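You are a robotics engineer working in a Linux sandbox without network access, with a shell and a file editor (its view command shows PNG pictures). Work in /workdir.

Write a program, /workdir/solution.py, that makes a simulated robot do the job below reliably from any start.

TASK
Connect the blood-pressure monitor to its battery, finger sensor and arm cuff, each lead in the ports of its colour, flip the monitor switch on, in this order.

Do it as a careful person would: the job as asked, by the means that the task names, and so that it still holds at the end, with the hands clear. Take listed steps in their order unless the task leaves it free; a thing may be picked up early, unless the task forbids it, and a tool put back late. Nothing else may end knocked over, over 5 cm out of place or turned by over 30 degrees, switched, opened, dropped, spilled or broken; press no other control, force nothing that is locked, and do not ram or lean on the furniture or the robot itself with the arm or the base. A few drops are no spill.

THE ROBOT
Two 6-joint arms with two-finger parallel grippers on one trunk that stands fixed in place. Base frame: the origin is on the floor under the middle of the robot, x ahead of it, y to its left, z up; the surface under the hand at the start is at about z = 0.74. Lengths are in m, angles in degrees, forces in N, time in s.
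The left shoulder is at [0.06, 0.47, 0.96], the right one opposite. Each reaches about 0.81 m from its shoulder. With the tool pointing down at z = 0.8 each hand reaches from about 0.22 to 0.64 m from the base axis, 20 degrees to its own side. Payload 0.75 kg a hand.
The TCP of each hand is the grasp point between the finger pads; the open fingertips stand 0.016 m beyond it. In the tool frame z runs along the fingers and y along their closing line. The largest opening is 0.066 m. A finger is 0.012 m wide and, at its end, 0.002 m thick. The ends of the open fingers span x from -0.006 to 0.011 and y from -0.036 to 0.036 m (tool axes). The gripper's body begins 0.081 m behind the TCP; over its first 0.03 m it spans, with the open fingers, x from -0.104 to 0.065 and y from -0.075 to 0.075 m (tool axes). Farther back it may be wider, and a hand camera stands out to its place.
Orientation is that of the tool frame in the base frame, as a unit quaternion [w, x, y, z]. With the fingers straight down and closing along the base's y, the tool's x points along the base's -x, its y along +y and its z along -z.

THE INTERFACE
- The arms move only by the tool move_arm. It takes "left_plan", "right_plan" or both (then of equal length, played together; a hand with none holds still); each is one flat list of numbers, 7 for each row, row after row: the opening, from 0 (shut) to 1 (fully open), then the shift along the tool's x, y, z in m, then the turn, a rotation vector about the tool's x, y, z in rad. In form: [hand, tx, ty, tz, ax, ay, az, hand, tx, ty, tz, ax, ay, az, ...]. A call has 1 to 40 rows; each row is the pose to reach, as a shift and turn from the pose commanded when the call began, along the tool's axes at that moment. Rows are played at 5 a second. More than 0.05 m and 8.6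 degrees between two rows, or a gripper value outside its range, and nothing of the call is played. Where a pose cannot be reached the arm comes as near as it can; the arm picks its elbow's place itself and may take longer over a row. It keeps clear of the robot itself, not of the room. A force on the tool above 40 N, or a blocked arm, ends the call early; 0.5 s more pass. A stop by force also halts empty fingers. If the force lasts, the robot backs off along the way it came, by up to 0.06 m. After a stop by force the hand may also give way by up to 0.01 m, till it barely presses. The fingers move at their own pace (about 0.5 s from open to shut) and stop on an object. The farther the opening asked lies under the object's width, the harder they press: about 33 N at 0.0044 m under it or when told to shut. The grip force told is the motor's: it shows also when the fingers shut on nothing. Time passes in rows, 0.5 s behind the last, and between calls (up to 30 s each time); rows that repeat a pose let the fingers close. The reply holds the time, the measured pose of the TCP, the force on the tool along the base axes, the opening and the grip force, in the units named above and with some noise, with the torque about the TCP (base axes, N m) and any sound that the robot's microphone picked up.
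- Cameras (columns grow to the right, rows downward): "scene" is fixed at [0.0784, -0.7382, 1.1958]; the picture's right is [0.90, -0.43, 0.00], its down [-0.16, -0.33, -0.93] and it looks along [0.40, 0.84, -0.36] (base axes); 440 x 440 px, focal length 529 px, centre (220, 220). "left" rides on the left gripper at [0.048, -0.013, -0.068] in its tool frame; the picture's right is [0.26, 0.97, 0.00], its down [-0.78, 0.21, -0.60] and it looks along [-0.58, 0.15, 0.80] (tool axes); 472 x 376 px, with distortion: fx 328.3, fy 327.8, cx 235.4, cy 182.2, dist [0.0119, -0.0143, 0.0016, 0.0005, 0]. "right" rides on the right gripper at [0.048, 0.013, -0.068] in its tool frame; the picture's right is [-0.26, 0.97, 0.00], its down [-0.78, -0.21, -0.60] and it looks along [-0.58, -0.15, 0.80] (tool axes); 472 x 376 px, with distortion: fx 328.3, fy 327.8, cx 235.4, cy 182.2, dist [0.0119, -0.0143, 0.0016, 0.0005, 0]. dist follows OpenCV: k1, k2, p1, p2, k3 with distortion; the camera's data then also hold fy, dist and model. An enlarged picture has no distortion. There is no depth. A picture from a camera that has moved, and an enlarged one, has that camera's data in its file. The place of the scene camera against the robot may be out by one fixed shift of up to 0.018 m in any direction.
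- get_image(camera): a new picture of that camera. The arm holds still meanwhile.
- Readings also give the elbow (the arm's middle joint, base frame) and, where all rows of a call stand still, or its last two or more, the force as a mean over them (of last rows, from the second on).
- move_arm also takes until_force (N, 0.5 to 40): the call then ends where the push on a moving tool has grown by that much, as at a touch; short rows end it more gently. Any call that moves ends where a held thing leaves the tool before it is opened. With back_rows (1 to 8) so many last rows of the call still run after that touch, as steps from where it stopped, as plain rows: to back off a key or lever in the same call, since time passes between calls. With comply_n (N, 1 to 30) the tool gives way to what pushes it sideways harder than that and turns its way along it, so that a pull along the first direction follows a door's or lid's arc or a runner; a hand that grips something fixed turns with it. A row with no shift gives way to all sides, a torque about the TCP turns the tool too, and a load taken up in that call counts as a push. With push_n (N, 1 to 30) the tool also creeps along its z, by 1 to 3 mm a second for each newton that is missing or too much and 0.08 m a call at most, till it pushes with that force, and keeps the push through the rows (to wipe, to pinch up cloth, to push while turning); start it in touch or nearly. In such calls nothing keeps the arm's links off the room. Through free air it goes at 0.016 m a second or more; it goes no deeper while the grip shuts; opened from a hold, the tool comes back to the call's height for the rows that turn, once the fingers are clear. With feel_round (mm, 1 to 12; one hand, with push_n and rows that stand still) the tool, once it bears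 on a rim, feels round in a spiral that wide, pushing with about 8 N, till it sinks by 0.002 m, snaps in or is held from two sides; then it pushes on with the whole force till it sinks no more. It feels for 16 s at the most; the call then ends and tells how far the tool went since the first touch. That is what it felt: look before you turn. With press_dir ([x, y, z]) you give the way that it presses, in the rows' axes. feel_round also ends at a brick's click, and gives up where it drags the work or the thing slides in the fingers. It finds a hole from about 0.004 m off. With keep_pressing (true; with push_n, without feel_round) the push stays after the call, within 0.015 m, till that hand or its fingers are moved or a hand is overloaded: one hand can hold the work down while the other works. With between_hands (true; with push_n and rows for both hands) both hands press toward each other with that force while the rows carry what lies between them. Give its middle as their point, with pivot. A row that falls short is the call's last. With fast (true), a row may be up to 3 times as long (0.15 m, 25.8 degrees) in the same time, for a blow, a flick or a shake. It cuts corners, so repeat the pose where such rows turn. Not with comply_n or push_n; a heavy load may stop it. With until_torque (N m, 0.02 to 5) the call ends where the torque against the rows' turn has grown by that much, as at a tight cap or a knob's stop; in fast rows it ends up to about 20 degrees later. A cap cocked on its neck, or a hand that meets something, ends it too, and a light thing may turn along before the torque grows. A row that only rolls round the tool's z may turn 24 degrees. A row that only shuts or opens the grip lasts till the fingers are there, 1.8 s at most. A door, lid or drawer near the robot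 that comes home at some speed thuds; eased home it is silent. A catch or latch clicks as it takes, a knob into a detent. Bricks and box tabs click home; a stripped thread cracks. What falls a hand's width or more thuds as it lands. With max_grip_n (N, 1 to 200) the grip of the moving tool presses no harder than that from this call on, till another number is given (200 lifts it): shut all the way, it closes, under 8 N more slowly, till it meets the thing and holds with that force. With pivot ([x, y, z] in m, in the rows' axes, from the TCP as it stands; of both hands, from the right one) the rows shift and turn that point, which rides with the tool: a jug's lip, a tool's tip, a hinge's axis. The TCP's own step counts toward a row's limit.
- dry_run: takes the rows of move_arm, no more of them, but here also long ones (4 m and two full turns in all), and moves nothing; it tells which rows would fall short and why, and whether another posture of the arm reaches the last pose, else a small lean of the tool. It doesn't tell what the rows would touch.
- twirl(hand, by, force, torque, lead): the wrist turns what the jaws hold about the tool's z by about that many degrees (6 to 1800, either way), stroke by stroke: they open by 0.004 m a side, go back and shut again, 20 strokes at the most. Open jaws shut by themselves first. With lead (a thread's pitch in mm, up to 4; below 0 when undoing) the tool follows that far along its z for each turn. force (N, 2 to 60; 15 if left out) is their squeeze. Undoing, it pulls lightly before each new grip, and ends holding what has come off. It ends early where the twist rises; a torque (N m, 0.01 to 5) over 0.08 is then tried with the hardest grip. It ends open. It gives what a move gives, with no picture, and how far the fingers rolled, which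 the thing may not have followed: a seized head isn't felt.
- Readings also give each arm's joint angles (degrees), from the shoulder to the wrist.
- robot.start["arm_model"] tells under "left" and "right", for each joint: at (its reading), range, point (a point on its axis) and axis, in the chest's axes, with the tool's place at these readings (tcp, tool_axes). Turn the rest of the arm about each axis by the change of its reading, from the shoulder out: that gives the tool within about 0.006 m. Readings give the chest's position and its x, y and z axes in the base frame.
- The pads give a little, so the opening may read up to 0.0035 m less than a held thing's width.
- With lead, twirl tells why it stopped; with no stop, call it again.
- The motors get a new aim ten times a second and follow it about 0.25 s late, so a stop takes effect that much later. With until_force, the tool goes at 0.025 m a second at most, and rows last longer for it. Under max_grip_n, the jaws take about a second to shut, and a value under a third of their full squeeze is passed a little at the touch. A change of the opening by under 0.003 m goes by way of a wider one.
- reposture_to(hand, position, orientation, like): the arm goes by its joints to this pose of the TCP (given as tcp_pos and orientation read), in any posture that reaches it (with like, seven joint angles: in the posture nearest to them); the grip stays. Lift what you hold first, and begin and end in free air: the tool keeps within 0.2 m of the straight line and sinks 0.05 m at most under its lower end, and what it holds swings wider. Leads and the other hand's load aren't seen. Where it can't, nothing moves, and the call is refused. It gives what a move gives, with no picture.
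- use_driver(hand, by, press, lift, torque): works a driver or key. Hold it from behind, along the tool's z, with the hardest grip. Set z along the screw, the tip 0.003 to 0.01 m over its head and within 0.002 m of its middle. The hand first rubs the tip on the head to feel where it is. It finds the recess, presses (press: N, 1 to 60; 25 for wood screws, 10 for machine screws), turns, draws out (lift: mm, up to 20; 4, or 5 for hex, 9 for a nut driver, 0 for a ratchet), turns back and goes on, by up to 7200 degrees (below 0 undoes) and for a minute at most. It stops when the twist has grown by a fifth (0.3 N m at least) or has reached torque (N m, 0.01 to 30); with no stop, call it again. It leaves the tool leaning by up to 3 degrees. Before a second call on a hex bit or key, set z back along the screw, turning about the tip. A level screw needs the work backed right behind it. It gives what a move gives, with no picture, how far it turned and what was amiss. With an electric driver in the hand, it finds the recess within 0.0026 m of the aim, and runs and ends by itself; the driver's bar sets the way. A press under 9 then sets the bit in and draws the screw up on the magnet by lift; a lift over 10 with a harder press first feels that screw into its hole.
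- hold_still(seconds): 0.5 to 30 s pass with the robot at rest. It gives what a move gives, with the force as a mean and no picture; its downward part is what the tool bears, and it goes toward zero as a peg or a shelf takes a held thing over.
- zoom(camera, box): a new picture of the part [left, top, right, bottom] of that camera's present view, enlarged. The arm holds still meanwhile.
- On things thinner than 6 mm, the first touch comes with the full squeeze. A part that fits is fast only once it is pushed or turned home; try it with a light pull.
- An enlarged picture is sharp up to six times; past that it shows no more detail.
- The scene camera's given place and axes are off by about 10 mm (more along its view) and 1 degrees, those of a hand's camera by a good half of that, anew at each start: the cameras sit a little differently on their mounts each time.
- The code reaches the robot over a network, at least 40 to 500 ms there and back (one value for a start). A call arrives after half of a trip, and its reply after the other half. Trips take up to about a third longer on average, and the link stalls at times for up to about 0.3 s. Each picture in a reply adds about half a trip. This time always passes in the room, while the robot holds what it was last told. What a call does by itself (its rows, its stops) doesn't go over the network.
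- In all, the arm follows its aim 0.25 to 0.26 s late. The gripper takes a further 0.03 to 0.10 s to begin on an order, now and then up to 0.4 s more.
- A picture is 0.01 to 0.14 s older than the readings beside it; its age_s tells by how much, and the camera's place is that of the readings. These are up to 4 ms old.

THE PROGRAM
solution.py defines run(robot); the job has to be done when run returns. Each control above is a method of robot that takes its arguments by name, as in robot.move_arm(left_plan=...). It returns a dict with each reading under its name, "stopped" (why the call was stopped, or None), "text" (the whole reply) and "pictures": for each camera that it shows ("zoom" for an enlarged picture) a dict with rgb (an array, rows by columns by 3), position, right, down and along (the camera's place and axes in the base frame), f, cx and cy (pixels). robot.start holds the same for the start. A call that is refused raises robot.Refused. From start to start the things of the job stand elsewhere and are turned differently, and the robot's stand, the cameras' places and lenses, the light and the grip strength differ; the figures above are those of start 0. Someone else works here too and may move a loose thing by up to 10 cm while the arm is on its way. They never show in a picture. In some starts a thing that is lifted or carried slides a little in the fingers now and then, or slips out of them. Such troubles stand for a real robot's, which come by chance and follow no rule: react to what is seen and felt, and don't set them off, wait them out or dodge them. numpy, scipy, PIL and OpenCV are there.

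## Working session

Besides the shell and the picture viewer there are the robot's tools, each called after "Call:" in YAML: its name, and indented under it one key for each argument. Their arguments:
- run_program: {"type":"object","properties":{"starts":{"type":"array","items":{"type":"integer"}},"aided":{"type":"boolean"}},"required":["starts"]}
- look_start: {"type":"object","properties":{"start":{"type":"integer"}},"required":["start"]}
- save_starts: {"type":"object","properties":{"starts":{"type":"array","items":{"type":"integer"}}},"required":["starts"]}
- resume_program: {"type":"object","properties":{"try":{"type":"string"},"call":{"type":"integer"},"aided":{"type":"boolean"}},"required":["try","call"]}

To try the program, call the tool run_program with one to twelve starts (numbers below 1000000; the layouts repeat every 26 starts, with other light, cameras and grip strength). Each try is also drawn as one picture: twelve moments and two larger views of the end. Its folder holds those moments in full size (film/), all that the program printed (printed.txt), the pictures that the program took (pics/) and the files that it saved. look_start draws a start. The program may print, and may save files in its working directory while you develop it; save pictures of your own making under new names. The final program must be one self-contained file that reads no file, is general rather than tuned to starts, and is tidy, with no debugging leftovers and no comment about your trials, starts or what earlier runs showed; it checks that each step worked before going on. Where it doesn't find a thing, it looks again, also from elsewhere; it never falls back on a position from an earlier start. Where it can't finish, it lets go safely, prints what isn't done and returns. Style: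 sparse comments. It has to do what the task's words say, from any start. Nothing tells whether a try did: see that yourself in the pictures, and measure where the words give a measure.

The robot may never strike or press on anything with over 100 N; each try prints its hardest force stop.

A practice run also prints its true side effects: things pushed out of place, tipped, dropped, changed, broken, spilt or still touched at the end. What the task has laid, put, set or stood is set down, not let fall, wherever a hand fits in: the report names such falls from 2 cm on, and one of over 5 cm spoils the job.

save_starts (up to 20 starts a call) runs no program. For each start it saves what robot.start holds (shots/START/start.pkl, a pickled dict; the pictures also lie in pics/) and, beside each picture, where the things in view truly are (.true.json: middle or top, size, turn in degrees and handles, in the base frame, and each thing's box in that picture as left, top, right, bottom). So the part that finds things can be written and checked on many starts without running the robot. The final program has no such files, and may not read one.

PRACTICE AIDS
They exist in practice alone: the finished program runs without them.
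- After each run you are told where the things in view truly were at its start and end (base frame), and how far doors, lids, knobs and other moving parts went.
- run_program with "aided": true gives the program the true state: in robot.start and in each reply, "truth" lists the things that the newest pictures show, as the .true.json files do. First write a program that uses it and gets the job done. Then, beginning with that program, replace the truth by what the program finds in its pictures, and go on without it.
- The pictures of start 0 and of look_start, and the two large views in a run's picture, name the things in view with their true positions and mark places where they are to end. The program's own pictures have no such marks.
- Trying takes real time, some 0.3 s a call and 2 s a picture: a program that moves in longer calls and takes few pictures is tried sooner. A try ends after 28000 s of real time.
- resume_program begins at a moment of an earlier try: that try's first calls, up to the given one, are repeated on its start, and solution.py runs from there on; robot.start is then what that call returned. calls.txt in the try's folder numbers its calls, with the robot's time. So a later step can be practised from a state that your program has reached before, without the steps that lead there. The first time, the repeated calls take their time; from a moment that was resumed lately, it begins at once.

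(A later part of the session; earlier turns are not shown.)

```bash
cd /workdir; cat dev/lib_motion.py
```

```text
import copy
import itertools

import numpy as np
import cv2
from scipy.ndimage import gaussian_filter1d, map_coordinates
from scipy.optimize import least_squares, nnls

TABLE = 0.74
UP = np.array([0.0, 0.0, 1.0])
MAX_GAP = 0.066


def unit(v):
    v = np.asarray(v, float)
    return v / np.linalg.norm(v, axis=-1, keepdims=True)


def rot(v):
    return cv2.Rodrigues(np.asarray(v, float))[0]


def rotvec(R):
    return cv2.Rodrigues(np.asarray(R, float))[0].ravel()


def orthonormal(M):
    u, _, v = np.linalg.svd(np.asarray(M, float))
    return u @ v


def heading(yaw):
    return np.array([np.cos(yaw), np.sin(yaw), 0.0])


def yaw_of(v):
    return float(np.arctan2(v[1], v[0]))


def wrap(a):
    return (a + np.pi) % (2 * np.pi) - np.pi


def attitude(yaw, tilt):
    """Tool axes with the fingers leaning from straight down toward the heading."""
    return rot(UP * yaw) @ rot([0, -tilt, 0]) @ np.diag([-1.0, 1.0, -1.0])


class Failed(Exception):
    pass


class Kinematics:
    USED = [0, 1, 3, 4, 5, 6]

    def __init__(self, start, side):
        m = start["arm_model"][side]
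        C, o = np.array(start["chest axes"], float).T, np.array(start["chest position"])
        self.at = np.radians(m["at"])[self.USED]
        self.limits = np.radians(m["range"])[self.USED]
        self.points = np.array(m["point"])[self.USED] @ C.T + o
        self.axes = unit(np.array(m["axis"])[self.USED] @ C.T)
        self.p0, self.R0 = C @ m["tcp"] + o, orthonormal(C @ np.array(m["tool_axes"]).T)

    def forward(self, q):
        R, t, axes, points = np.eye(3), np.zeros(3), [], []
        for a, p, d in zip(self.axes, self.points, q - self.at):
            axes.append(R @ a)
            points.append(R @ p + t)
            r = rot(a * d)
            t, R = t + R @ (p - r @ p), R @ r
        p, axes = R @ self.p0 + t, np.array(axes)
        return p, R @ self.R0, np.vstack([np.cross(axes, p - np.array(points)).T, axes.T])

    def inverse(self, p, R, q):
        q = np.array(q, float)
        for _ in range(30):
            a, B, J = self.forward(q)
            e = np.r_[p - a, 0.2 * rotvec(R @ B.T)]
            if np.linalg.norm(e) < 1e-5:
                break
            J[3:] *= 0.2
            d = np.linalg.solve(J.T @ J + 1e-5 * np.eye(6), J.T @ e)
            q = np.clip(q + d * min(1, 0.3 / np.abs(d).max()), *self.limits.T)
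        return q, np.linalg.norm(e)


class Arm:
    """One arm, driven so that each joint's friction dead band is taken up in advance."""
    BAND = np.radians([0.2, 1.05, 0.5, 0.35, 0.3, 0.45])
    SAG = np.radians([0.0, -1.5, -0.15, 0.0, 0.0, 0.0])
    STIFFNESS = np.array([165.0, 265.0, 300.0, 70.0, 150.0, 20.0])

    def __init__(self, robot, side):
        self.robot, self.side = robot, side
        self.kin = Kinematics(robot.start, side)
        self.opening = 1.0
        self.heard = ""
        self.read(robot.start)
        self.lead_up, self.lead_down = self.SAG + self.BAND, self.SAG - self.BAND
        self.qc = self.q + self.lead(0)

    def read(self, reply):
        s = self.side
        w, *v = unit(reply[s + "_orientation"])
        self.p = np.array(reply[s + "_tcp_pos"], float)
        self.R = rot(2 * np.arctan2(np.linalg.norm(v), w) * unit(v))
        self.q = self.kin.inverse(self.p, self.R, np.radians(reply[s + "_joint angles"])[Kinematics.USED])[0]
        self.force = np.array(reply[s + "_wrist_force"], float)
        self.gap = reply[s + "_finger_gap"]
        self.heard += " ".join(line for line in reply["text"].split("\n") if line.startswith("heard"))

    def lead(self, way):
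        return (self.lead_up + self.lead_down) / 2 + (self.lead_up - self.lead_down) / 2 * way

    def play(self, commands, **options):
        p0, R0, _ = self.kin.forward(self.qc)
        rows, last = [], self.qc
        for qc in commands:
            (a, A, _), (b, B, _) = self.kin.forward(last), self.kin.forward(qc)
            n = int(max(np.linalg.norm(b - a) / 0.045, np.linalg.norm(rotvec(A.T @ B)) / 0.14)) + 1
            for k in range(1, n + 1):
                p, R, _ = self.kin.forward(last + (qc - last) * k / n)
                rows.append([self.opening, *(R0.T @ (p - p0)), *rotvec(R0.T @ R)])
            last = qc
        reply = self.robot.move_arm(**{self.side + "_plan": np.ravel(rows).tolist()}, **options)
        self.read(reply)
        self.qc = last
        if "commanded pose is now the measured one" in reply["text"]:
            self.qc = self.q + self.lead(0)
        return reply

    def line(self, p, R, step, q=None):
        q = self.q if q is None else q
        p0, R0, _ = self.kin.forward(q)
        turn = rotvec(R0.T @ R)
        n = int(max(np.linalg.norm(p - p0) / step, np.linalg.norm(turn) / min(4 * step, 0.11))) + 1
        path = []
        for k in range(1, n + 1):
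            q, miss = self.kin.inverse(p0 + (p - p0) * k / n, R0 @ rot(turn * k / n), q)
            if miss > 1e-3 or abs(q[4]) < 0.06:
                return None
            path.append(q)
        return path

    def follow(self, path, learn=False, **options):
        for i in range(0, len(path), 24):
            before, part = self.q, path[i:i + 24]
            steps = np.diff([before] + part, axis=0)
            ways = np.clip(steps / np.radians(0.03), -1, 1)
            reply = self.play([q + self.lead(w) for q, w in zip(part, ways)], **options)
            if reply["stopped"]:
                return reply
        if learn and not self.bearing():
            lag = self.qc - self.q
            self.lead_up += 0.7 * (ways[-1] >= 1) * (lag - self.lead_up)
            self.lead_down += 0.7 * (ways[-1] <= -1) * (lag - self.lead_down)
        return reply

    def bearing(self):
        return self.force[2] > 13

    def move(self, p, R=None, step=0.03, touching=False):
        path = self.line(np.asarray(p, float), self.R if R is None else R, step)
        if path is None:
            raise Failed("pose out of reach")
        if self.follow(path, learn=step <= 0.01 and not touching)["stopped"] and not touching:
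            raise Failed("stopped on the way")

    def settle(self, p, tol=0.001, tries=2):
        """Fine positioning with the three big joints alone."""
        for _ in range(tries):
            if self.bearing():
                p = np.r_[p[:2], max(p[2], self.p[2] + 0.0005)]
            if np.linalg.norm(p - self.p) < tol:
                break
            J = self.kin.forward(self.q)[2][:3, :3]
            dq = np.linalg.solve(J, p - self.p)
            dq[np.abs(dq) * np.linalg.norm(J, axis=0) < tol / 2] = 0
            self.follow([self.q + np.r_[dq, 0, 0, 0]], learn=True)

    def onward(self, q, point, shift, axis, way):
        """Turns of the three big joints, none against its way, that best shift a point of the tool."""
        weight = 4 * np.eye(3) - 3 * np.outer(axis, axis)
        _, R, J = self.kin.forward(q)
        J = J[:3, :3] + np.cross(J[3:, :3].T, R @ point).T
        return np.r_[way[:3] * nnls(weight @ J * way[:3], weight @ shift)[0], 0, 0, 0]

    def engage(self, point, goal, axis, way):
        """Bring a point of the tool toward a goal, leaving each big joint taken up in its way."""
        shift = goal - self.p - self.R @ point
        q = self.q + self.onward(self.q + self.onward(self.q, point, shift, axis, way) / 2, point, shift, axis, way)
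        qc = np.r_[(q + self.lead(way))[:3], self.qc[3:]]
        self.play([self.qc + (qc - self.qc) * k for k in (0.4, 0.8, 1)])
        error = 0.8 * np.r_[(q - self.q)[:3], 0, 0, 0]
        self.lead_up += error * (way > 0)
        self.lead_down += error * (way < 0)

    def creep(self, point, shift, axis, way):
        """A small further step with joints that are already taken up."""
        return self.play([self.qc + self.onward(self.q, point, shift, axis, way)])

    def lean(self, p, R, way, force):
        """Step to a pose and bear on with a force, which the soft joints would otherwise deflect."""
        q = self.kin.inverse(p, R, self.q)[0]
        qc = q + self.lead(way) + self.kin.forward(q)[2][:3].T @ force / self.STIFFNESS
        return self.play([(self.qc + qc) / 2, qc])

    def relax(self):
        return self.play([(self.qc + self.q + self.lead(0)) / 2, self.q + self.lead(0)])

    def reposture(self, q):
        p, R, _ = self.kin.forward(q)
        turn = rotvec(R)
        half = np.linalg.norm(turn) / 2
        self.read(self.robot.reposture_to(hand=self.side, position=p.tolist(), like=np.degrees(np.insert(q, 2, 0)).tolist(),
                                          orientation=[np.cos(half), *(np.sin(half) * unit(turn))]))
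        self.qc = self.kin.inverse(p, R, self.q)[0]

    def grip(self, gap, **options):
        self.opening = float(np.clip(gap / MAX_GAP, 0, 1))
        return self.play([self.qc] * 3, **options)


class View:
    def __init__(self, d):
        self.rgb = np.asarray(d["rgb"])
        self.p = np.array(d["position"], float)
        self.R = orthonormal(np.array([d["right"], d["down"], d["along"]]).T)
        self.K = np.array([[d["f"], 0, d["cx"]], [0, d.get("fy", d["f"]), d["cy"]], [0, 0, 1.0]])
        self.dist = np.array(d.get("dist", np.zeros(5)), float)
        self.f = d["f"]
        self.white = self.hand = self.load = None

    def moved(self, R, shift):
        view = copy.copy(self)
        view.p, view.R = R @ self.p + shift, R @ self.R
        return view

    def finger_mask(self, sides=(-1, 1)):
        mask = np.zeros(self.rgb.shape[:2], np.uint8)
        p, R, gap = self.hand
        for side in sides:
            c = finger_corners(gap, side)
            far = [c[1] + 4.5 * (c[0] - c[1]), c[3] + 4.2 * (c[4] - c[3]), c[2] + [0.0143, side * 0.0065, -0.068],
                   [-0.02, side * (gap / 2 + 0.035), -0.06]]
            C = (p + np.vstack([c, far]) @ R.T - self.p) @ self.R
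            uv = C[:, :2] / C[:, 2:] * self.f + self.K[:2, 2]
            cv2.fillConvexPoly(mask, cv2.convexHull(np.round(uv).astype(np.int32)), 1)
        if self.load is not None:
            cv2.fillConvexPoly(mask, cv2.convexHull(np.round(self.pixels(self.load)).astype(np.int32)), 1)
        return cv2.dilate(mask, np.ones((7, 7), np.uint8)).astype(np.float32)

    def pixels(self, P):
        C = (np.asarray(P, float).reshape(-1, 3) - self.p) @ self.R
        return cv2.projectPoints(C, np.zeros(3), np.zeros(3), self.K, self.dist)[0].reshape(-1, 2)

    def rays(self, uv):
        n = cv2.undistortPoints(np.asarray(uv, float).reshape(-1, 1, 2), self.K, self.dist).reshape(-1, 2)
        return np.c_[n, np.ones(len(n))] @ self.R.T

    def on_level(self, uv, z):
        d = self.rays(uv)
        return self.p + d * ((z - self.p[2]) / np.minimum(d[:, 2], -1e-3))[:, None]
```

```bash
cd /workdir; cat dev/lib_vision.py
```

```text
def sample(image, uv):
    return map_coordinates(image, [uv[..., 1], uv[..., 0]], order=1, mode="nearest")


def inside(view, uv, margin=3):
    h, w = view.rgb.shape[:2]
    return (uv[..., 0] > margin) & (uv[..., 0] < w - 1 - margin) & (uv[..., 1] > margin) & (uv[..., 1] < h - 1 - margin)


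def soften(r, strongly):
    """Residuals reshaped so that stray edges weigh little."""
    return np.sign(r) * np.sqrt(np.log1p(r * r) if strongly else 2 * np.hypot(1, r) - 2)


def falling_edges(image, uv, normals, span):
    """Where the image falls most steeply along each normal, and how steeply."""
    s = np.arange(-span, span + 0.01, 0.25)
    profiles = sample(image, uv[:, None] + normals[:, None] * s[None, :, None])
    slope = -4 * gaussian_filter1d(profiles, 3, axis=1, order=1, mode="nearest")
    best = (slope * (1 - 0.4 * (s / span) ** 2)).argmax(1)
    return uv + normals * s[best][:, None], slope[np.arange(len(uv)), best]


def outward(view, points, tangents, away):
    uv = view.pixels(points)
    t = unit(view.pixels(points + 1e-4 * tangents) - uv)
    n = np.c_[t[:, 1], -t[:, 0]]
    return uv, n * np.sign(((view.pixels(points + 1e-4 * away) - uv) * n).sum(1))[:, None]


def seek(view, image, hidden, outline, centre, reach):
    """The ray to an outline's middle, after shifting the outline to where it fits the picture best."""
    scale = view.f / np.linalg.norm(centre - view.p)
    uv, normals = outward(view, *outline)
    r = np.arange(-reach, reach + 1e-4, 0.0006)
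    shifts = np.stack(np.meshgrid(r, r), -1).reshape(-1, 1, 2)
    within, beyond = (uv + scale * (shifts + d * normals) for d in (-0.0009, 0.0009))
    seen = inside(view, beyond) & (sample(hidden, beyond) < 0.5) & (sample(hidden, within) < 0.5)
    step = np.tanh((sample(image, within) - sample(image, beyond)) / 0.3)
    best = ((step * seen).sum(1) / (seen.sum(1) + 0.2 * len(uv))).argmax()
    return unit(view.rays(view.pixels(centre) + scale * shifts[best])[0])


def finger_corners(gap, side):
    """Outline of a fingertip in the tool frame: outer edge, tip, inner edge."""
    c = np.array([[11.9, 8.2, 0.4], [8.8, 1.75, 15.4], [8.6, 0.0, 15.4], [-1.0, -0.1, 15.1], [-8.2, 1.9, -4.9]]) * 1e-3
    c[:, 1] = side * (c[:, 1] + gap / 2)
    return c


def finger_outline(gap):
    points, tangents, away = [], [], []
    for side in (-1, 1):
        c = finger_corners(gap, side)
        for a, b in ((c[0], c[1]), (c[2], c[3]), (c[3], c[4])):
            p = a + (b - a) * np.linspace(0.12, 0.88, 10)[:, None]
            points.append(p)
            tangents.append(np.tile(unit(b - a), (10, 1)))
            away.append(p - (c[0] + c[4]) / 2)
    return np.vstack(points), np.vstack(tangents), np.vstack(away)


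def fit_mount(view, gap):
    """The camera's true place on the gripper, from the fingertips in a view given in the tool frame."""
    grey = cv2.GaussianBlur(view.rgb.astype(np.float32).mean(2), (0, 0), 1.0)
    points, tangents, away = finger_outline(gap)
    _, normals = outward(view, points, tangents, away)
    r = np.arange(-0.021, 0.022, 0.0015)
    shifts = np.stack(np.meshgrid(r, r, r), -1).reshape(-1, 3)
    C = (points[::2] - shifts[:, None] - view.p) @ view.R
    uv = C[..., :2] / C[..., 2:] * view.f + view.K[:2, 2]
    log = np.log(grey + 10)
    contrast = np.clip(sample(log, uv + 4 * normals[::2]) - sample(log, uv - 4 * normals[::2]), -0.7, 0.7)
    x = np.r_[shifts[contrast.mean(1).argmax()], 0, 0, 0]

    def placed(x):
        return view.moved(rot(x[3:]), x[:3])

    for span in (8, 4, 3):
        uv, normals = outward(placed(x), points, tangents, away)
        edges, steep = falling_edges(-grey, uv, normals, span)
        ok = steep > 0.4 * np.median(steep)
        fit = least_squares(lambda x: np.r_[((placed(x).pixels(points) - edges) * normals).sum(1) * ok / 0.3,
                                            x[:3] / 0.007, x[3:] / 0.007], x, loss="soft_l1", x_scale=1e-3)
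        x = fit.x
    return placed(x), float(np.mean(ok & (np.abs(fit.fun[:len(ok)]) < 2)))


PLUGS = {"black": (0.007, 0.00275, 0.0095), "blue": (0.0065, 0.00175, 0.014), "orange": (0.0075, 0.0032, 0.030)}
HALF_BODY, SLEEVE = 0.013, 0.012


def tint(view, colour):
    """About 1 on the colour, about 0 on the bare table."""
    rgb = cv2.GaussianBlur(view.rgb.astype(np.float32), (0, 0), 0.7) / view.white
    r, g, b = rgb[..., 0], rgb[..., 1], rgb[..., 2]
    if colour == "blue":
        return (b - r) / (b + r + 0.15) / 0.6
    if colour == "orange":
        return (r - b) / (b + r + 0.15) / 0.7
    top = rgb.max(2)
    small = cv2.resize(top, None, fx=0.125, fy=0.125, interpolation=cv2.INTER_AREA)
    size = int(view.f / 200) * 2 + 5
    level = cv2.morphologyEx(small, cv2.MORPH_CLOSE, np.ones((size, size), np.uint8))
    level = cv2.resize(cv2.blur(level, (3, 3)), top.shape[::-1])
    return (1 - top / np.maximum(level, 0.4)) / 0.7 - np.clip(2 * (top - rgb.min(2)) / (top + 0.2) - 0.5, 0, 1)


def covered(view, colour):
    """Where the fingers or a lead of another colour hide the scene."""
    others = np.any([tint(view, c) > 0.45 for c in ("blue", "orange") if c != colour], axis=0)
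    return np.maximum(view.finger_mask(), cv2.dilate(others.astype(np.float32), np.ones((3, 3), np.uint8)))


def across(axis):
    side = unit(np.cross(UP, axis))
    return side, np.cross(axis, side)


def plug_outline(view, colour, centre, axis):
    """Points on the silhouette of a plug's body, with tangents and outward directions."""
    radius = PLUGS[colour][0]
    eye = view.p - centre
    along = eye @ axis
    toward = unit(eye - along * axis)
    side = np.cross(axis, toward)
    graze = np.arccos(min(radius / np.linalg.norm(eye - along * axis), 0.99))
    points, tangents, away = [], [], []
    for sign in (-1, 1):
        out = np.cos(graze) * toward + sign * np.sin(graze) * side
        for s in np.linspace(-0.85, 0.85, 10) * HALF_BODY:
            points.append(centre + s * axis + radius * out)
            tangents.append(axis)
            away.append(out)
    for end in (-1, 1):
        faces_eye = end * along > HALF_BODY
        arc = np.linspace(graze + 0.1, 2 * np.pi - graze - 0.1, 14) if faces_eye else np.linspace(-graze + 0.1, graze - 0.1, 14)
        for a in arc:
            out = np.cos(a) * toward + np.sin(a) * side
            if faces_eye and abs(np.sin(a)) * radius < (0.0045 if end < 0 else PLUGS[colour][1] + 0.0005):
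                continue
            points.append(centre + end * HALF_BODY * axis + radius * out)
            tangents.append(np.cross(axis, out))
            away.append(end * axis)
    return np.array(points), np.array(tangents), np.array(away)


def fit_plug(view, colour, centre, axis, spans=(0.004, 0.002, 0.001, 0.001), slack=0.02, pitch_slack=0.05):
    """Refine a plug's middle and axis on the edges of its body; also gives the share of edges that fit."""
    image, hidden = tint(view, colour), covered(view, colour)
    centre0, axis0 = centre, axis
    for span in spans:
        scale = view.f / np.linalg.norm(centre - view.p)
        points, tangents, away = plug_outline(view, colour, centre, axis)
        uv, normals = outward(view, points, tangents, away)
        edges, steep = falling_edges(image, uv, normals, max(span * scale, 2))
        seen = inside(view, uv) & (sample(hidden, uv) + sample(hidden, edges) < 0.5)
        ok = seen & (steep > 0.05) & (sample(image, edges - normals * max(2, 0.001 * scale)) > 0.55)
        if ok.sum() < 8:
            return centre, axis, 0.0
        turns, local = np.array(across(axis)), points - centre

        def misfit(x):
            R = rot(x[3:] @ turns)
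            off = ((view.pixels(centre + x[:3] + local @ R.T) - edges) * normals).sum(1)[ok]
            return np.r_[off / max(0.0001 * scale, 0.3), (centre + x[:3] - centre0) / slack,
                         ((R @ axis)[2] - axis0[2]) / pitch_slack, x[4] / 0.3]

        fit = least_squares(misfit, np.zeros(5), loss="soft_l1", x_scale=[1e-3] * 3 + [0.05] * 2, max_nfev=15)
        centre, axis = centre + fit.x[:3], rot(fit.x[3:] @ turns) @ axis
    return centre, axis, float((np.abs(fit.fun[:ok.sum()]) < 2.5).sum() / max(seen.sum(), 0.6 * len(seen)))


def refind_plug(view, colour, centre, axis, reach):
    ray = seek(view, tint(view, colour), covered(view, colour), plug_outline(view, colour, centre, axis), centre, reach)
    return fit_plug(view, colour, view.p + ray * np.linalg.norm(centre - view.p), axis, (0.002, 0.002, 0.001, 0.001))


def plug_template(colour):
    """Spots (along, sideways) round a lying plug, and the weight of its colour at each."""
    radius, _, pin = PLUGS[colour]
    body = [(s, t, 1 / 15) for s in np.linspace(-0.009, 0.009, 5) for t in (-0.004, 0, 0.004)]
    tail = [(s, 0, 0.12) for s in (-0.018, -0.023, -0.028, -0.033)]
    flank = [(s, t * (radius + 0.005), -0.1) for s in np.linspace(-0.012, 0.012, 4) for t in (-1, 1)]
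    neck = [(s, t * 0.008, -0.08) for s in (-0.024, 0.022) for t in (-1, 1)]
    nose = [(s, 0, -0.12) for s in (0.024, 0.028, 0.032, 0.036)]
    return np.array(body + tail + flank + neck + nose)


def find_plugs(view, colour, about=None):
    """Plugs lying on the table in a whole picture: (score, middle, axis), best first."""
    radius = PLUGS[colour][0]
    crossed = covered(view, colour) - view.finger_mask()
    image = np.clip(tint(view, colour) * 2 - 0.5, 0, 1) * (1 - covered(view, colour))
    thick = cv2.distanceTransform((image + crossed > 0.5).astype(np.uint8), cv2.DIST_L2, 5)
    v, u = np.nonzero((thick > 3) & (cv2.dilate(image, np.ones((5, 5), np.uint8)) > 0.5))
    if not len(u):
        return []
    spots = view.on_level(np.c_[u, v], TABLE + radius)
    size = thick[v, u] * ((spots - view.p) @ view.R[:, 2]) / view.f / radius
    spots = spots[(size > 0.6) & (size < 1.6) & (spots[:, 0] > 0.16) & (spots[:, 0] < 0.56) & (np.abs(spots[:, 1] - 0.02) < 0.41)]
    spots = np.unique(np.round(spots / 0.0015), axis=0) * 0.0015
    if not len(spots):
        return []
    template = plug_template(colour)
    yaws = np.radians(np.arange(0, 360, 7.5)) if about is None else about + np.radians(np.arange(-30, 31, 5))
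    scores = []
    for yaw in yaws:
        offsets = template[:, :1] * heading(yaw) + template[:, 1:2] * heading(yaw + np.pi / 2)
        uv = view.pixels(spots[:, None] + offsets).reshape(len(spots), -1, 2)
        scores.append(sample(image, uv) @ template[:, 2] + 0.6 * sample(crossed, uv) @ np.maximum(template[:, 2], 0))
    scores, found, tried, taken = np.array(scores), [], [], []
    for i in np.argsort(-scores.max(0)):
        score = float(scores[:, i].max())
        if score < 1.0 or len(tried) > 7:
            break
        if any(np.linalg.norm(spots[i] - c) < 0.012 for c in tried):
            continue
        tried.append(spots[i])
        centre, axis, share = fit_plug(view, colour, spots[i], heading(yaws[scores[:, i].argmax()]))
        if score + share > 2.05 and abs(centre[2] - TABLE) < 0.03 and all(np.linalg.norm(spots[i] - s) > 0.028 for s in taken):
            taken.append(spots[i])
            found.append((score + share, centre, axis))
    return sorted(found, key=lambda f: -f[0])


RING = 0.014


def ring_tint(view, colour):
    if colour != "black":
        return tint(view, colour)
    return -np.log(cv2.GaussianBlur(view.rgb.astype(np.float32).max(2), (0, 0), 0.8) + 8)


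def circle(centre, normal, radius, count=90):
    a = np.arange(count) * 2 * np.pi / count
    side, top = across(normal)
    out = np.cos(a)[:, None] * side + np.sin(a)[:, None] * top
    return centre + radius * out, np.cross(normal, out), out


def fit_ring(view, colour, centre, normal, spans=(0.004, 0.002, 0.001), turn_slack=0.3, slack=0.05, depth_slack=0.05):
    """Refine a port's middle and inward direction on the rim of its coloured ring."""
    image, hidden = ring_tint(view, colour), covered(view, colour)
    centre0, normal0 = centre, normal
    for span in spans:
        scale = view.f / np.linalg.norm(centre - view.p)
        points, tangents, away = circle(centre, normal, RING)
        uv, normals = outward(view, points, tangents, away)
        edges, steep = falling_edges(image, uv, normals, max(span * scale, 2))
        ok = inside(view, uv) & (sample(hidden, uv) < 0.5) & (steep > 0.02)
        if ok.sum() < 15:
            return centre, normal, 0.0
        rays, turns = view.rays(edges[ok]), np.array(across(normal))

        def misfit(x):
            c, n = centre + x[:3], rot(x[3:] @ turns) @ normal
            hits = view.p + rays * ((c - view.p) @ n / (rays @ n))[:, None]
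            off = np.linalg.norm(hits - c, axis=1) - RING
            return np.r_[soften(off / max(0.00005, 0.25 / scale), span <= 0.001), (c - centre0) / slack,
                         (c - centre0) @ normal0 / depth_slack, turns @ (n - normal0) / [turn_slack, min(turn_slack, 0.03)]]

        fit = least_squares(misfit, np.zeros(5), x_scale=[1e-3] * 3 + [0.05] * 2, max_nfev=25)
        centre, normal = centre + fit.x[:3], rot(fit.x[3:] @ turns) @ normal
    return centre, normal, float((np.abs(fit.fun[:ok.sum()]) < soften(2.5, span <= 0.001)).sum() / len(ok))


def find_rings(view, colour, near, normal, reach):
    """Ports of a colour within reach of a guess, on an upright face: (share of rim seen, middle, inward)."""
    side, top = across(normal)
    a, b = np.meshgrid(np.arange(-reach - 0.025, reach + 0.025, 0.001), np.arange(-0.09, 0.09, 0.001))
    wall = near + a[..., None] * side + b[..., None] * top
    uv = view.pixels(wall).reshape(*a.shape, 2)
    seen = (inside(view, uv, 0) & (sample(view.finger_mask(), uv) < 0.5)).astype(np.float32)
    flat = sample(ring_tint(view, colour), uv).astype(np.float32)
    x, y = np.meshgrid(np.arange(-26, 27), np.arange(-26, 27))
    d, peaks = np.hypot(x, y), []

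    def mean(kernel):
        kernel = kernel.astype(np.float32) / kernel.sum()
        share = cv2.filter2D(seen, -1, kernel, borderType=cv2.BORDER_CONSTANT)
        return np.where(share > 0.45, cv2.filter2D(flat * seen, -1, kernel, borderType=cv2.BORDER_CONSTANT)
                        / np.maximum(share, 0.1), np.nan)

    sectors = [np.abs(wrap(np.arctan2(y, x) - k * np.pi / 3)) < np.pi / 6 for k in range(6)]
    for r in (11, 12.5, 14, 16, 18):
        steps = np.array([mean(s & (d > 0.55 * r) & (d < 0.9 * r)) - mean(s & (d > 1.1 * r) & (d < 1.35 * r))
                          for s in sectors])
        known = np.isfinite(steps).sum(0)
        score = np.nansum(np.clip(steps, -0.4, 0.4), 0) / np.maximum(known, 5)
        for i, j in zip(*np.nonzero((score > 0.15) & (score == cv2.dilate(score, np.ones((15, 15)))))):
            peaks.append((score[i, j], view.p + (wall[i, j] - view.p) * RING / (r * 0.001)))
    found, tried = [], []
    for _, guess in sorted(peaks, key=lambda p: -p[0]):
        if len(tried) > 7 or any(np.linalg.norm(unit(guess - view.p) - t) < 0.015 for t in tried):
            continue
        tried.append(unit(guess - view.p))
        centre, inward, share = fit_ring(view, colour, guess, normal, turn_slack=0.15)
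        rim = view.pixels(circle(centre, inward, 1.25 * RING)[0])
        around = np.median([sample(view.rgb[..., k].astype(np.float32), rim) for k in range(3)], axis=1) / view.white
        plain = np.ptp(around) < 0.3 * around.max() and abs(centre[2] - near[2]) < 0.035
        if share > 0.5 and plain and all(np.linalg.norm(centre - c) > 0.03 for _, c, _ in found):
            found.append((share - 3 * abs(centre[2] - near[2]), centre, inward))
    return sorted(found, key=lambda f: -f[0])


def refind_ring(view, colour, centre, normal, reach, **slacks):
    ray = seek(view, ring_tint(view, colour), covered(view, colour), circle(centre, normal, RING, 60), centre, reach)
    return fit_ring(view, colour, view.p + ray * ((centre - view.p) @ normal) / (ray @ normal), normal, **slacks)


def held_axis(tilt):
    """In the tool frame, the axis of a level plug held with the tool at this tilt."""
    return np.array([-np.cos(tilt), 0.0, np.sin(tilt)])


def rims(colour, centre, tilt):
    """Points round the rear and the front rim of a held plug's body, and their outward directions."""
    a, axis, side = np.arange(60) * np.pi / 30, held_axis(tilt), np.array([0.0, 1.0, 0.0])
    out = np.tile(np.cos(a)[:, None] * side + np.sin(a)[:, None] * np.cross(axis, side), (2, 1))
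    return centre + (HALF_BODY - 0.0003) * np.repeat([-1, 1], len(a))[:, None] * axis + PLUGS[colour][0] * out, out


def rear_drop(view, colour, centre, tilt):
    """How far the rear of a held plug has sunk or risen from its known place in the fingers."""
    p, R, _ = view.hand
    image, hidden = ring_tint(view, colour), covered(view, colour)
    view = view.moved(R.T, -R.T @ p)
    points, out = (a[:60] for a in rims(colour, centre, tilt))
    shown = (unit(view.p - points) * out).sum(1) < 0
    drops = np.arange(-0.008, 0.0081, 0.0002)
    moved = points[shown] + drops[:, None, None] * held_axis(tilt + np.pi / 2)
    within, beyond = (view.pixels(moved + d * out[shown]).reshape(len(drops), -1, 2) for d in (-0.0006, 0.0006))
    seen = inside(view, beyond) & (sample(hidden, beyond) + sample(hidden, within) < 0.5)
    step = np.tanh((sample(image, within) - sample(image, beyond)) / 0.3)
    return drops[((step * seen).sum(1) / (seen.sum(1) + 5) - 10 * np.abs(drops)).argmax()]


def fit_held(view, colour, centre, tilt):
    """Refine a plug between the fingers, in the tool frame; also gives the share of each rim that fits."""
    p, R, _ = view.hand
    image, hidden = ring_tint(view, colour), covered(view, colour)
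    view = view.moved(R.T, -R.T @ p)
    sight, scale = unit((centre - view.p) * [1, 0, 1]), view.f / np.linalg.norm(centre - view.p)
    x, end = np.r_[centre, tilt], np.repeat([-1, 1], 60)
    for span in (0.0012, 0.0008, 0.0005):
        points, out = rims(colour, x[:3], x[3])
        uv, normals = outward(view, points, np.cross(held_axis(x[3]), out), out)
        edges, steep = falling_edges(image, uv, normals, span * scale)
        shown = (end * (unit(view.p - points) * out).sum(1) > 0) & inside(view, uv) & (sample(hidden, uv) < 0.5)
        ok = shown & (steep > 0.015) & (np.linalg.norm(edges - uv, axis=1) < 0.95 * span * scale)

        def misfit(x):
            off = ((view.pixels(rims(colour, x[:3], x[3])[0]) - edges) * normals).sum(1) * ok
            return np.r_[off / (0.0001 * scale), (x[:3] - centre) / 0.0005, (x[3] - tilt) / 0.02]

        def placed(u):
            return np.r_[centre + u[0] * np.cross(sight, [0, 1, 0]) + [0, u[1], 0], tilt + u[2]]

        start = [(x[:3] - centre) @ np.cross(sight, [0, 1, 0]), x[1] - centre[1], x[3] - tilt]
        fit = least_squares(lambda u: misfit(placed(u)), start, loss="cauchy", x_scale=[1e-3, 1e-3, 0.05], max_nfev=20)
        x = placed(fit.x)
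    good = ok & (np.abs(fit.fun[:len(ok)]) < 2.5)
    return x[:3], x[3], good.reshape(2, -1).sum(1) / np.maximum(shown.reshape(2, -1).sum(1), 6)


ROCKER = np.array([0.0107, 0.016, 0.0036])


def find_rocker(view, height, yaw):
    """The green rocker: the middle of its top, its axes, and how far along it the "I" lies."""
    rgb = cv2.GaussianBlur(view.rgb.astype(np.float32), (0, 0), 0.7) / view.white
    green = (rgb[..., 1] - rgb[..., [0, 2]].max(2)) / (rgb[..., 1] + 0.1)
    fits = (fit_rocker(view, green > least, height, yaw) for least in (0.2, 0.24, 0.28, 0.16))
    return next((f for f in fits if f), None)


def fit_rocker(view, green, height, yaw):
    outlines, tree = cv2.findContours(green.astype(np.uint8), cv2.RETR_CCOMP, cv2.CHAIN_APPROX_NONE)
    if not outlines:
        return None
    k = int(np.argmax([cv2.contourArea(c) for c in outlines]))
    uv = outlines[k][:, 0].astype(float)
    if len(uv) < 50 or not inside(view, uv).all():
        return None
    a = np.arange(36) * np.pi / 18
    ways = np.c_[np.cos(a), np.sin(a)]
    corners = np.array([[i, j, m] for i in (-1, 1) for j in (-1, 1) for m in (-1, 1)]) * (ROCKER - 0.0008)

    def axes(x):
        return rot(UP * x[3]) @ rot([x[4], x[5], 0])

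    def misfit(x):
        extent = (view.pixels(x[:3] + corners @ axes(x).T) @ ways.T).max(0)
        off = (extent - (uv @ ways.T).max(0) - 0.5) * np.linalg.norm(x[:3] - view.p) / view.f + 0.0008
        return np.r_[off, 0.002 * x[5]]

    fit = least_squares(misfit, np.r_[view.on_level(uv.mean(0)[None], height)[0], yaw, 0, 0], x_scale=[1e-3] * 3 + [0.05] * 3)
    if np.std(fit.fun) > 0.0005:
        return None
    R = axes(fit.x)
    top = fit.x[:3] + ROCKER[2] * R[:, 2]
    marks = sorted((c[:, 0] for c, t in zip(outlines, tree[0]) if t[3] == k), key=len)[-2:]
    marks = [(view.on_level(m, top[2]) - top) @ R[:, 1] for m in marks]
    return top, R, min(marks, key=np.ptp).mean() if len(marks) == 2 else None
```

```bash
cd /workdir; cat dev/lib_hand.py; cat dev/rec.py; cat dev/mk.sh
```

```text
class Hand(Arm):
    """An arm with its camera; views come in the base frame as the joint readings give it."""

    def __init__(self, robot, side):
        super().__init__(robot, side)
        self.sign = 1 if side == "left" else -1
        self.nominal = self.mount = View(robot.start["pictures"][side]).moved(self.R.T, -self.R.T @ self.p)
        self.white = np.full(3, 128.0)
        self.high = self.kin.inverse([0.29, 0.24 * self.sign, 0.97], attitude(0, 0), self.q)[0]
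        self.low = self.kin.inverse([0.28, 0.27 * self.sign, 0.85], attitude(-0.7 * self.sign, 0.95),
                                    np.r_[self.high[0], 0.7, 1.6, 0, -0.6, 0])[0]

    def rise(self, y=None):
        """Take up the lookout, fingers down."""
        if self.q[4] < 0:
            self.move(*self.kin.forward(self.low)[:2])
            self.reposture(self.high)
        p, R, _ = self.kin.forward(self.high)
        p[1] = p[1] if y is None else y
        if np.linalg.norm(p - self.p) > 0.02 or self.opening < 1:
            self.opening = 1.0
            self.move(p, R)

    def stoop(self):
        """Take up the posture for work near the table, with the wrist bent upward."""
        if self.q[4] > 0:
            self.rise()
            self.reposture(self.low)

    def ease(self, p, R):
        """How far the elbow stays bent at a low pose, in radians; 0 where it is out of reach."""
        path = self.line(p, R, 0.03, self.low)
        return path[-1][2] if path and path[-1][1] < 1.15 else 0.0

    def placed(self, picture):
        view = View(picture)
        R = view.R @ self.nominal.R.T
        p = view.p - R @ self.nominal.p
        view.p, view.R = p + R @ self.mount.p, R @ self.mount.R
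        view.hand, view.white = (p, R, self.gap + 0.0015 * (self.opening < 0.01)), self.white
        return view

    def look(self):
        return self.placed(self.robot.get_image(camera=self.side)["pictures"][self.side])

    def look_at(self, point, width):
        whole = self.mount.moved(self.R, self.p)
        h, w = whole.rgb.shape[:2]
        size = np.array([1, h / w]) * np.clip(width * whole.f / np.linalg.norm(point - whole.p), w / 5.5, w)
        corner = np.clip(whole.pixels(point)[0] - size / 2, 0, [w, h] - size)
        box = np.round(np.r_[corner, corner + size]).astype(int).tolist()
        return self.placed(self.robot.zoom(camera=self.side, box=box)["pictures"]["zoom"])

    def calibrate(self):
        view = self.look()
        self.white = np.median(view.rgb[:120, 140:330].reshape(-1, 3), axis=0) + 1
        view.p, view.R = self.nominal.p, self.nominal.R
        self.mount, share = fit_mount(view, self.gap)
        return share > 0.75

# ---- dev only ----
import pickle, glob, traceback
REPLAY = HOOK = None
def last(cls):
    import gc
    return [o for o in gc.get_objects() if isinstance(o, cls)]
def _pack(r):
    r = dict(r); r['pictures'] = {k: dict(v, rgb=cv2.imencode('.png', np.asarray(v['rgb']))[1]) for k, v in r.get('pictures', {}).items()}
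    return r
def _unpack(r):
    r = dict(r); r['pictures'] = {k: dict(v, rgb=cv2.imdecode(v['rgb'], 1)) for k, v in r.get('pictures', {}).items()}
    return r
class Rec:
    def __init__(s, robot, old=None, n=0):
        s.robot, s.old, s.n, s.log, s.Refused = robot, old, n, [], getattr(robot, 'Refused', RuntimeError)
        s.start = _unpack(old['start']) if old else robot.start
        s.truth = s.start.get('truth')
    def __getattr__(s, name):
        def call(**kw):
            i = len(s.log)
            if i < s.n:
                nm, _, r = s.old['log'][i]
                if nm != name: raise SystemExit(f'replay differs at {i+1}: {nm} / {name}')
                if isinstance(r, str): s.log.append((name, kw, r)); raise s.Refused(r)
                r = _unpack(r)
            else:
                global HOOK
                if HOOK:
                    import sys
                    h, HOOK = HOOK, None
                    f, names = sys._getframe(), {}
                    while f: names = {**f.f_locals, **names}; names.update({type(v).__name__: v for v in f.f_locals.values()}); f = f.f_back
                    h(names); raise RuntimeError('hook done')
                if s.robot is None: raise SystemExit('end of record')
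                try: r = getattr(s.robot, name)(**kw)
                except s.Refused as e: s.log.append((name, kw, str(e))); raise
            s.log.append((name, kw, _pack(r)))
            if r.get('pictures') and r.get('truth'): s.truth = r['truth']
            return r
        return call
_run = run
def run(robot):
    global REC
    np.set_printoptions(precision=1, suppress=True, linewidth=200)
    old, n = None, 0
    if REPLAY:
        old, n = pickle.load(open(glob.glob(f'/workdir/runs/{REPLAY[0]}*/rec.pkl')[0], 'rb')), REPLAY[1]
    REC = Rec(robot, old, n)
    try: _run(REC)
    except Exception: print(traceback.format_exc()[-900:] if 'hook done' not in traceback.format_exc() else '')
    finally:
        if robot is not None: pickle.dump(dict(start=_pack(REC.start), log=REC.log), open('rec.pkl', 'wb'))
NOTES = []
def note(*a): NOTES.append(f'{len(REC.log):3d} ' + ' '.join(str(x) for x in a))
_run2 = run
def run(robot):
    try: _run2(robot)
    finally:
        if robot is not None:
            open('notes.txt', 'w').write('\n'.join(NOTES) + '\n')
            print('\n'.join(l for l in NOTES if any(k in l for k in ('FAILED', 'taken', 'FEEL', 'MISS', 'CROSSED'))))
cd /workdir; cat dev/lib_motion.py dev/lib_vision.py dev/lib_hand.py "$@" > solution.py; python3 -m py_compile solution.py
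```

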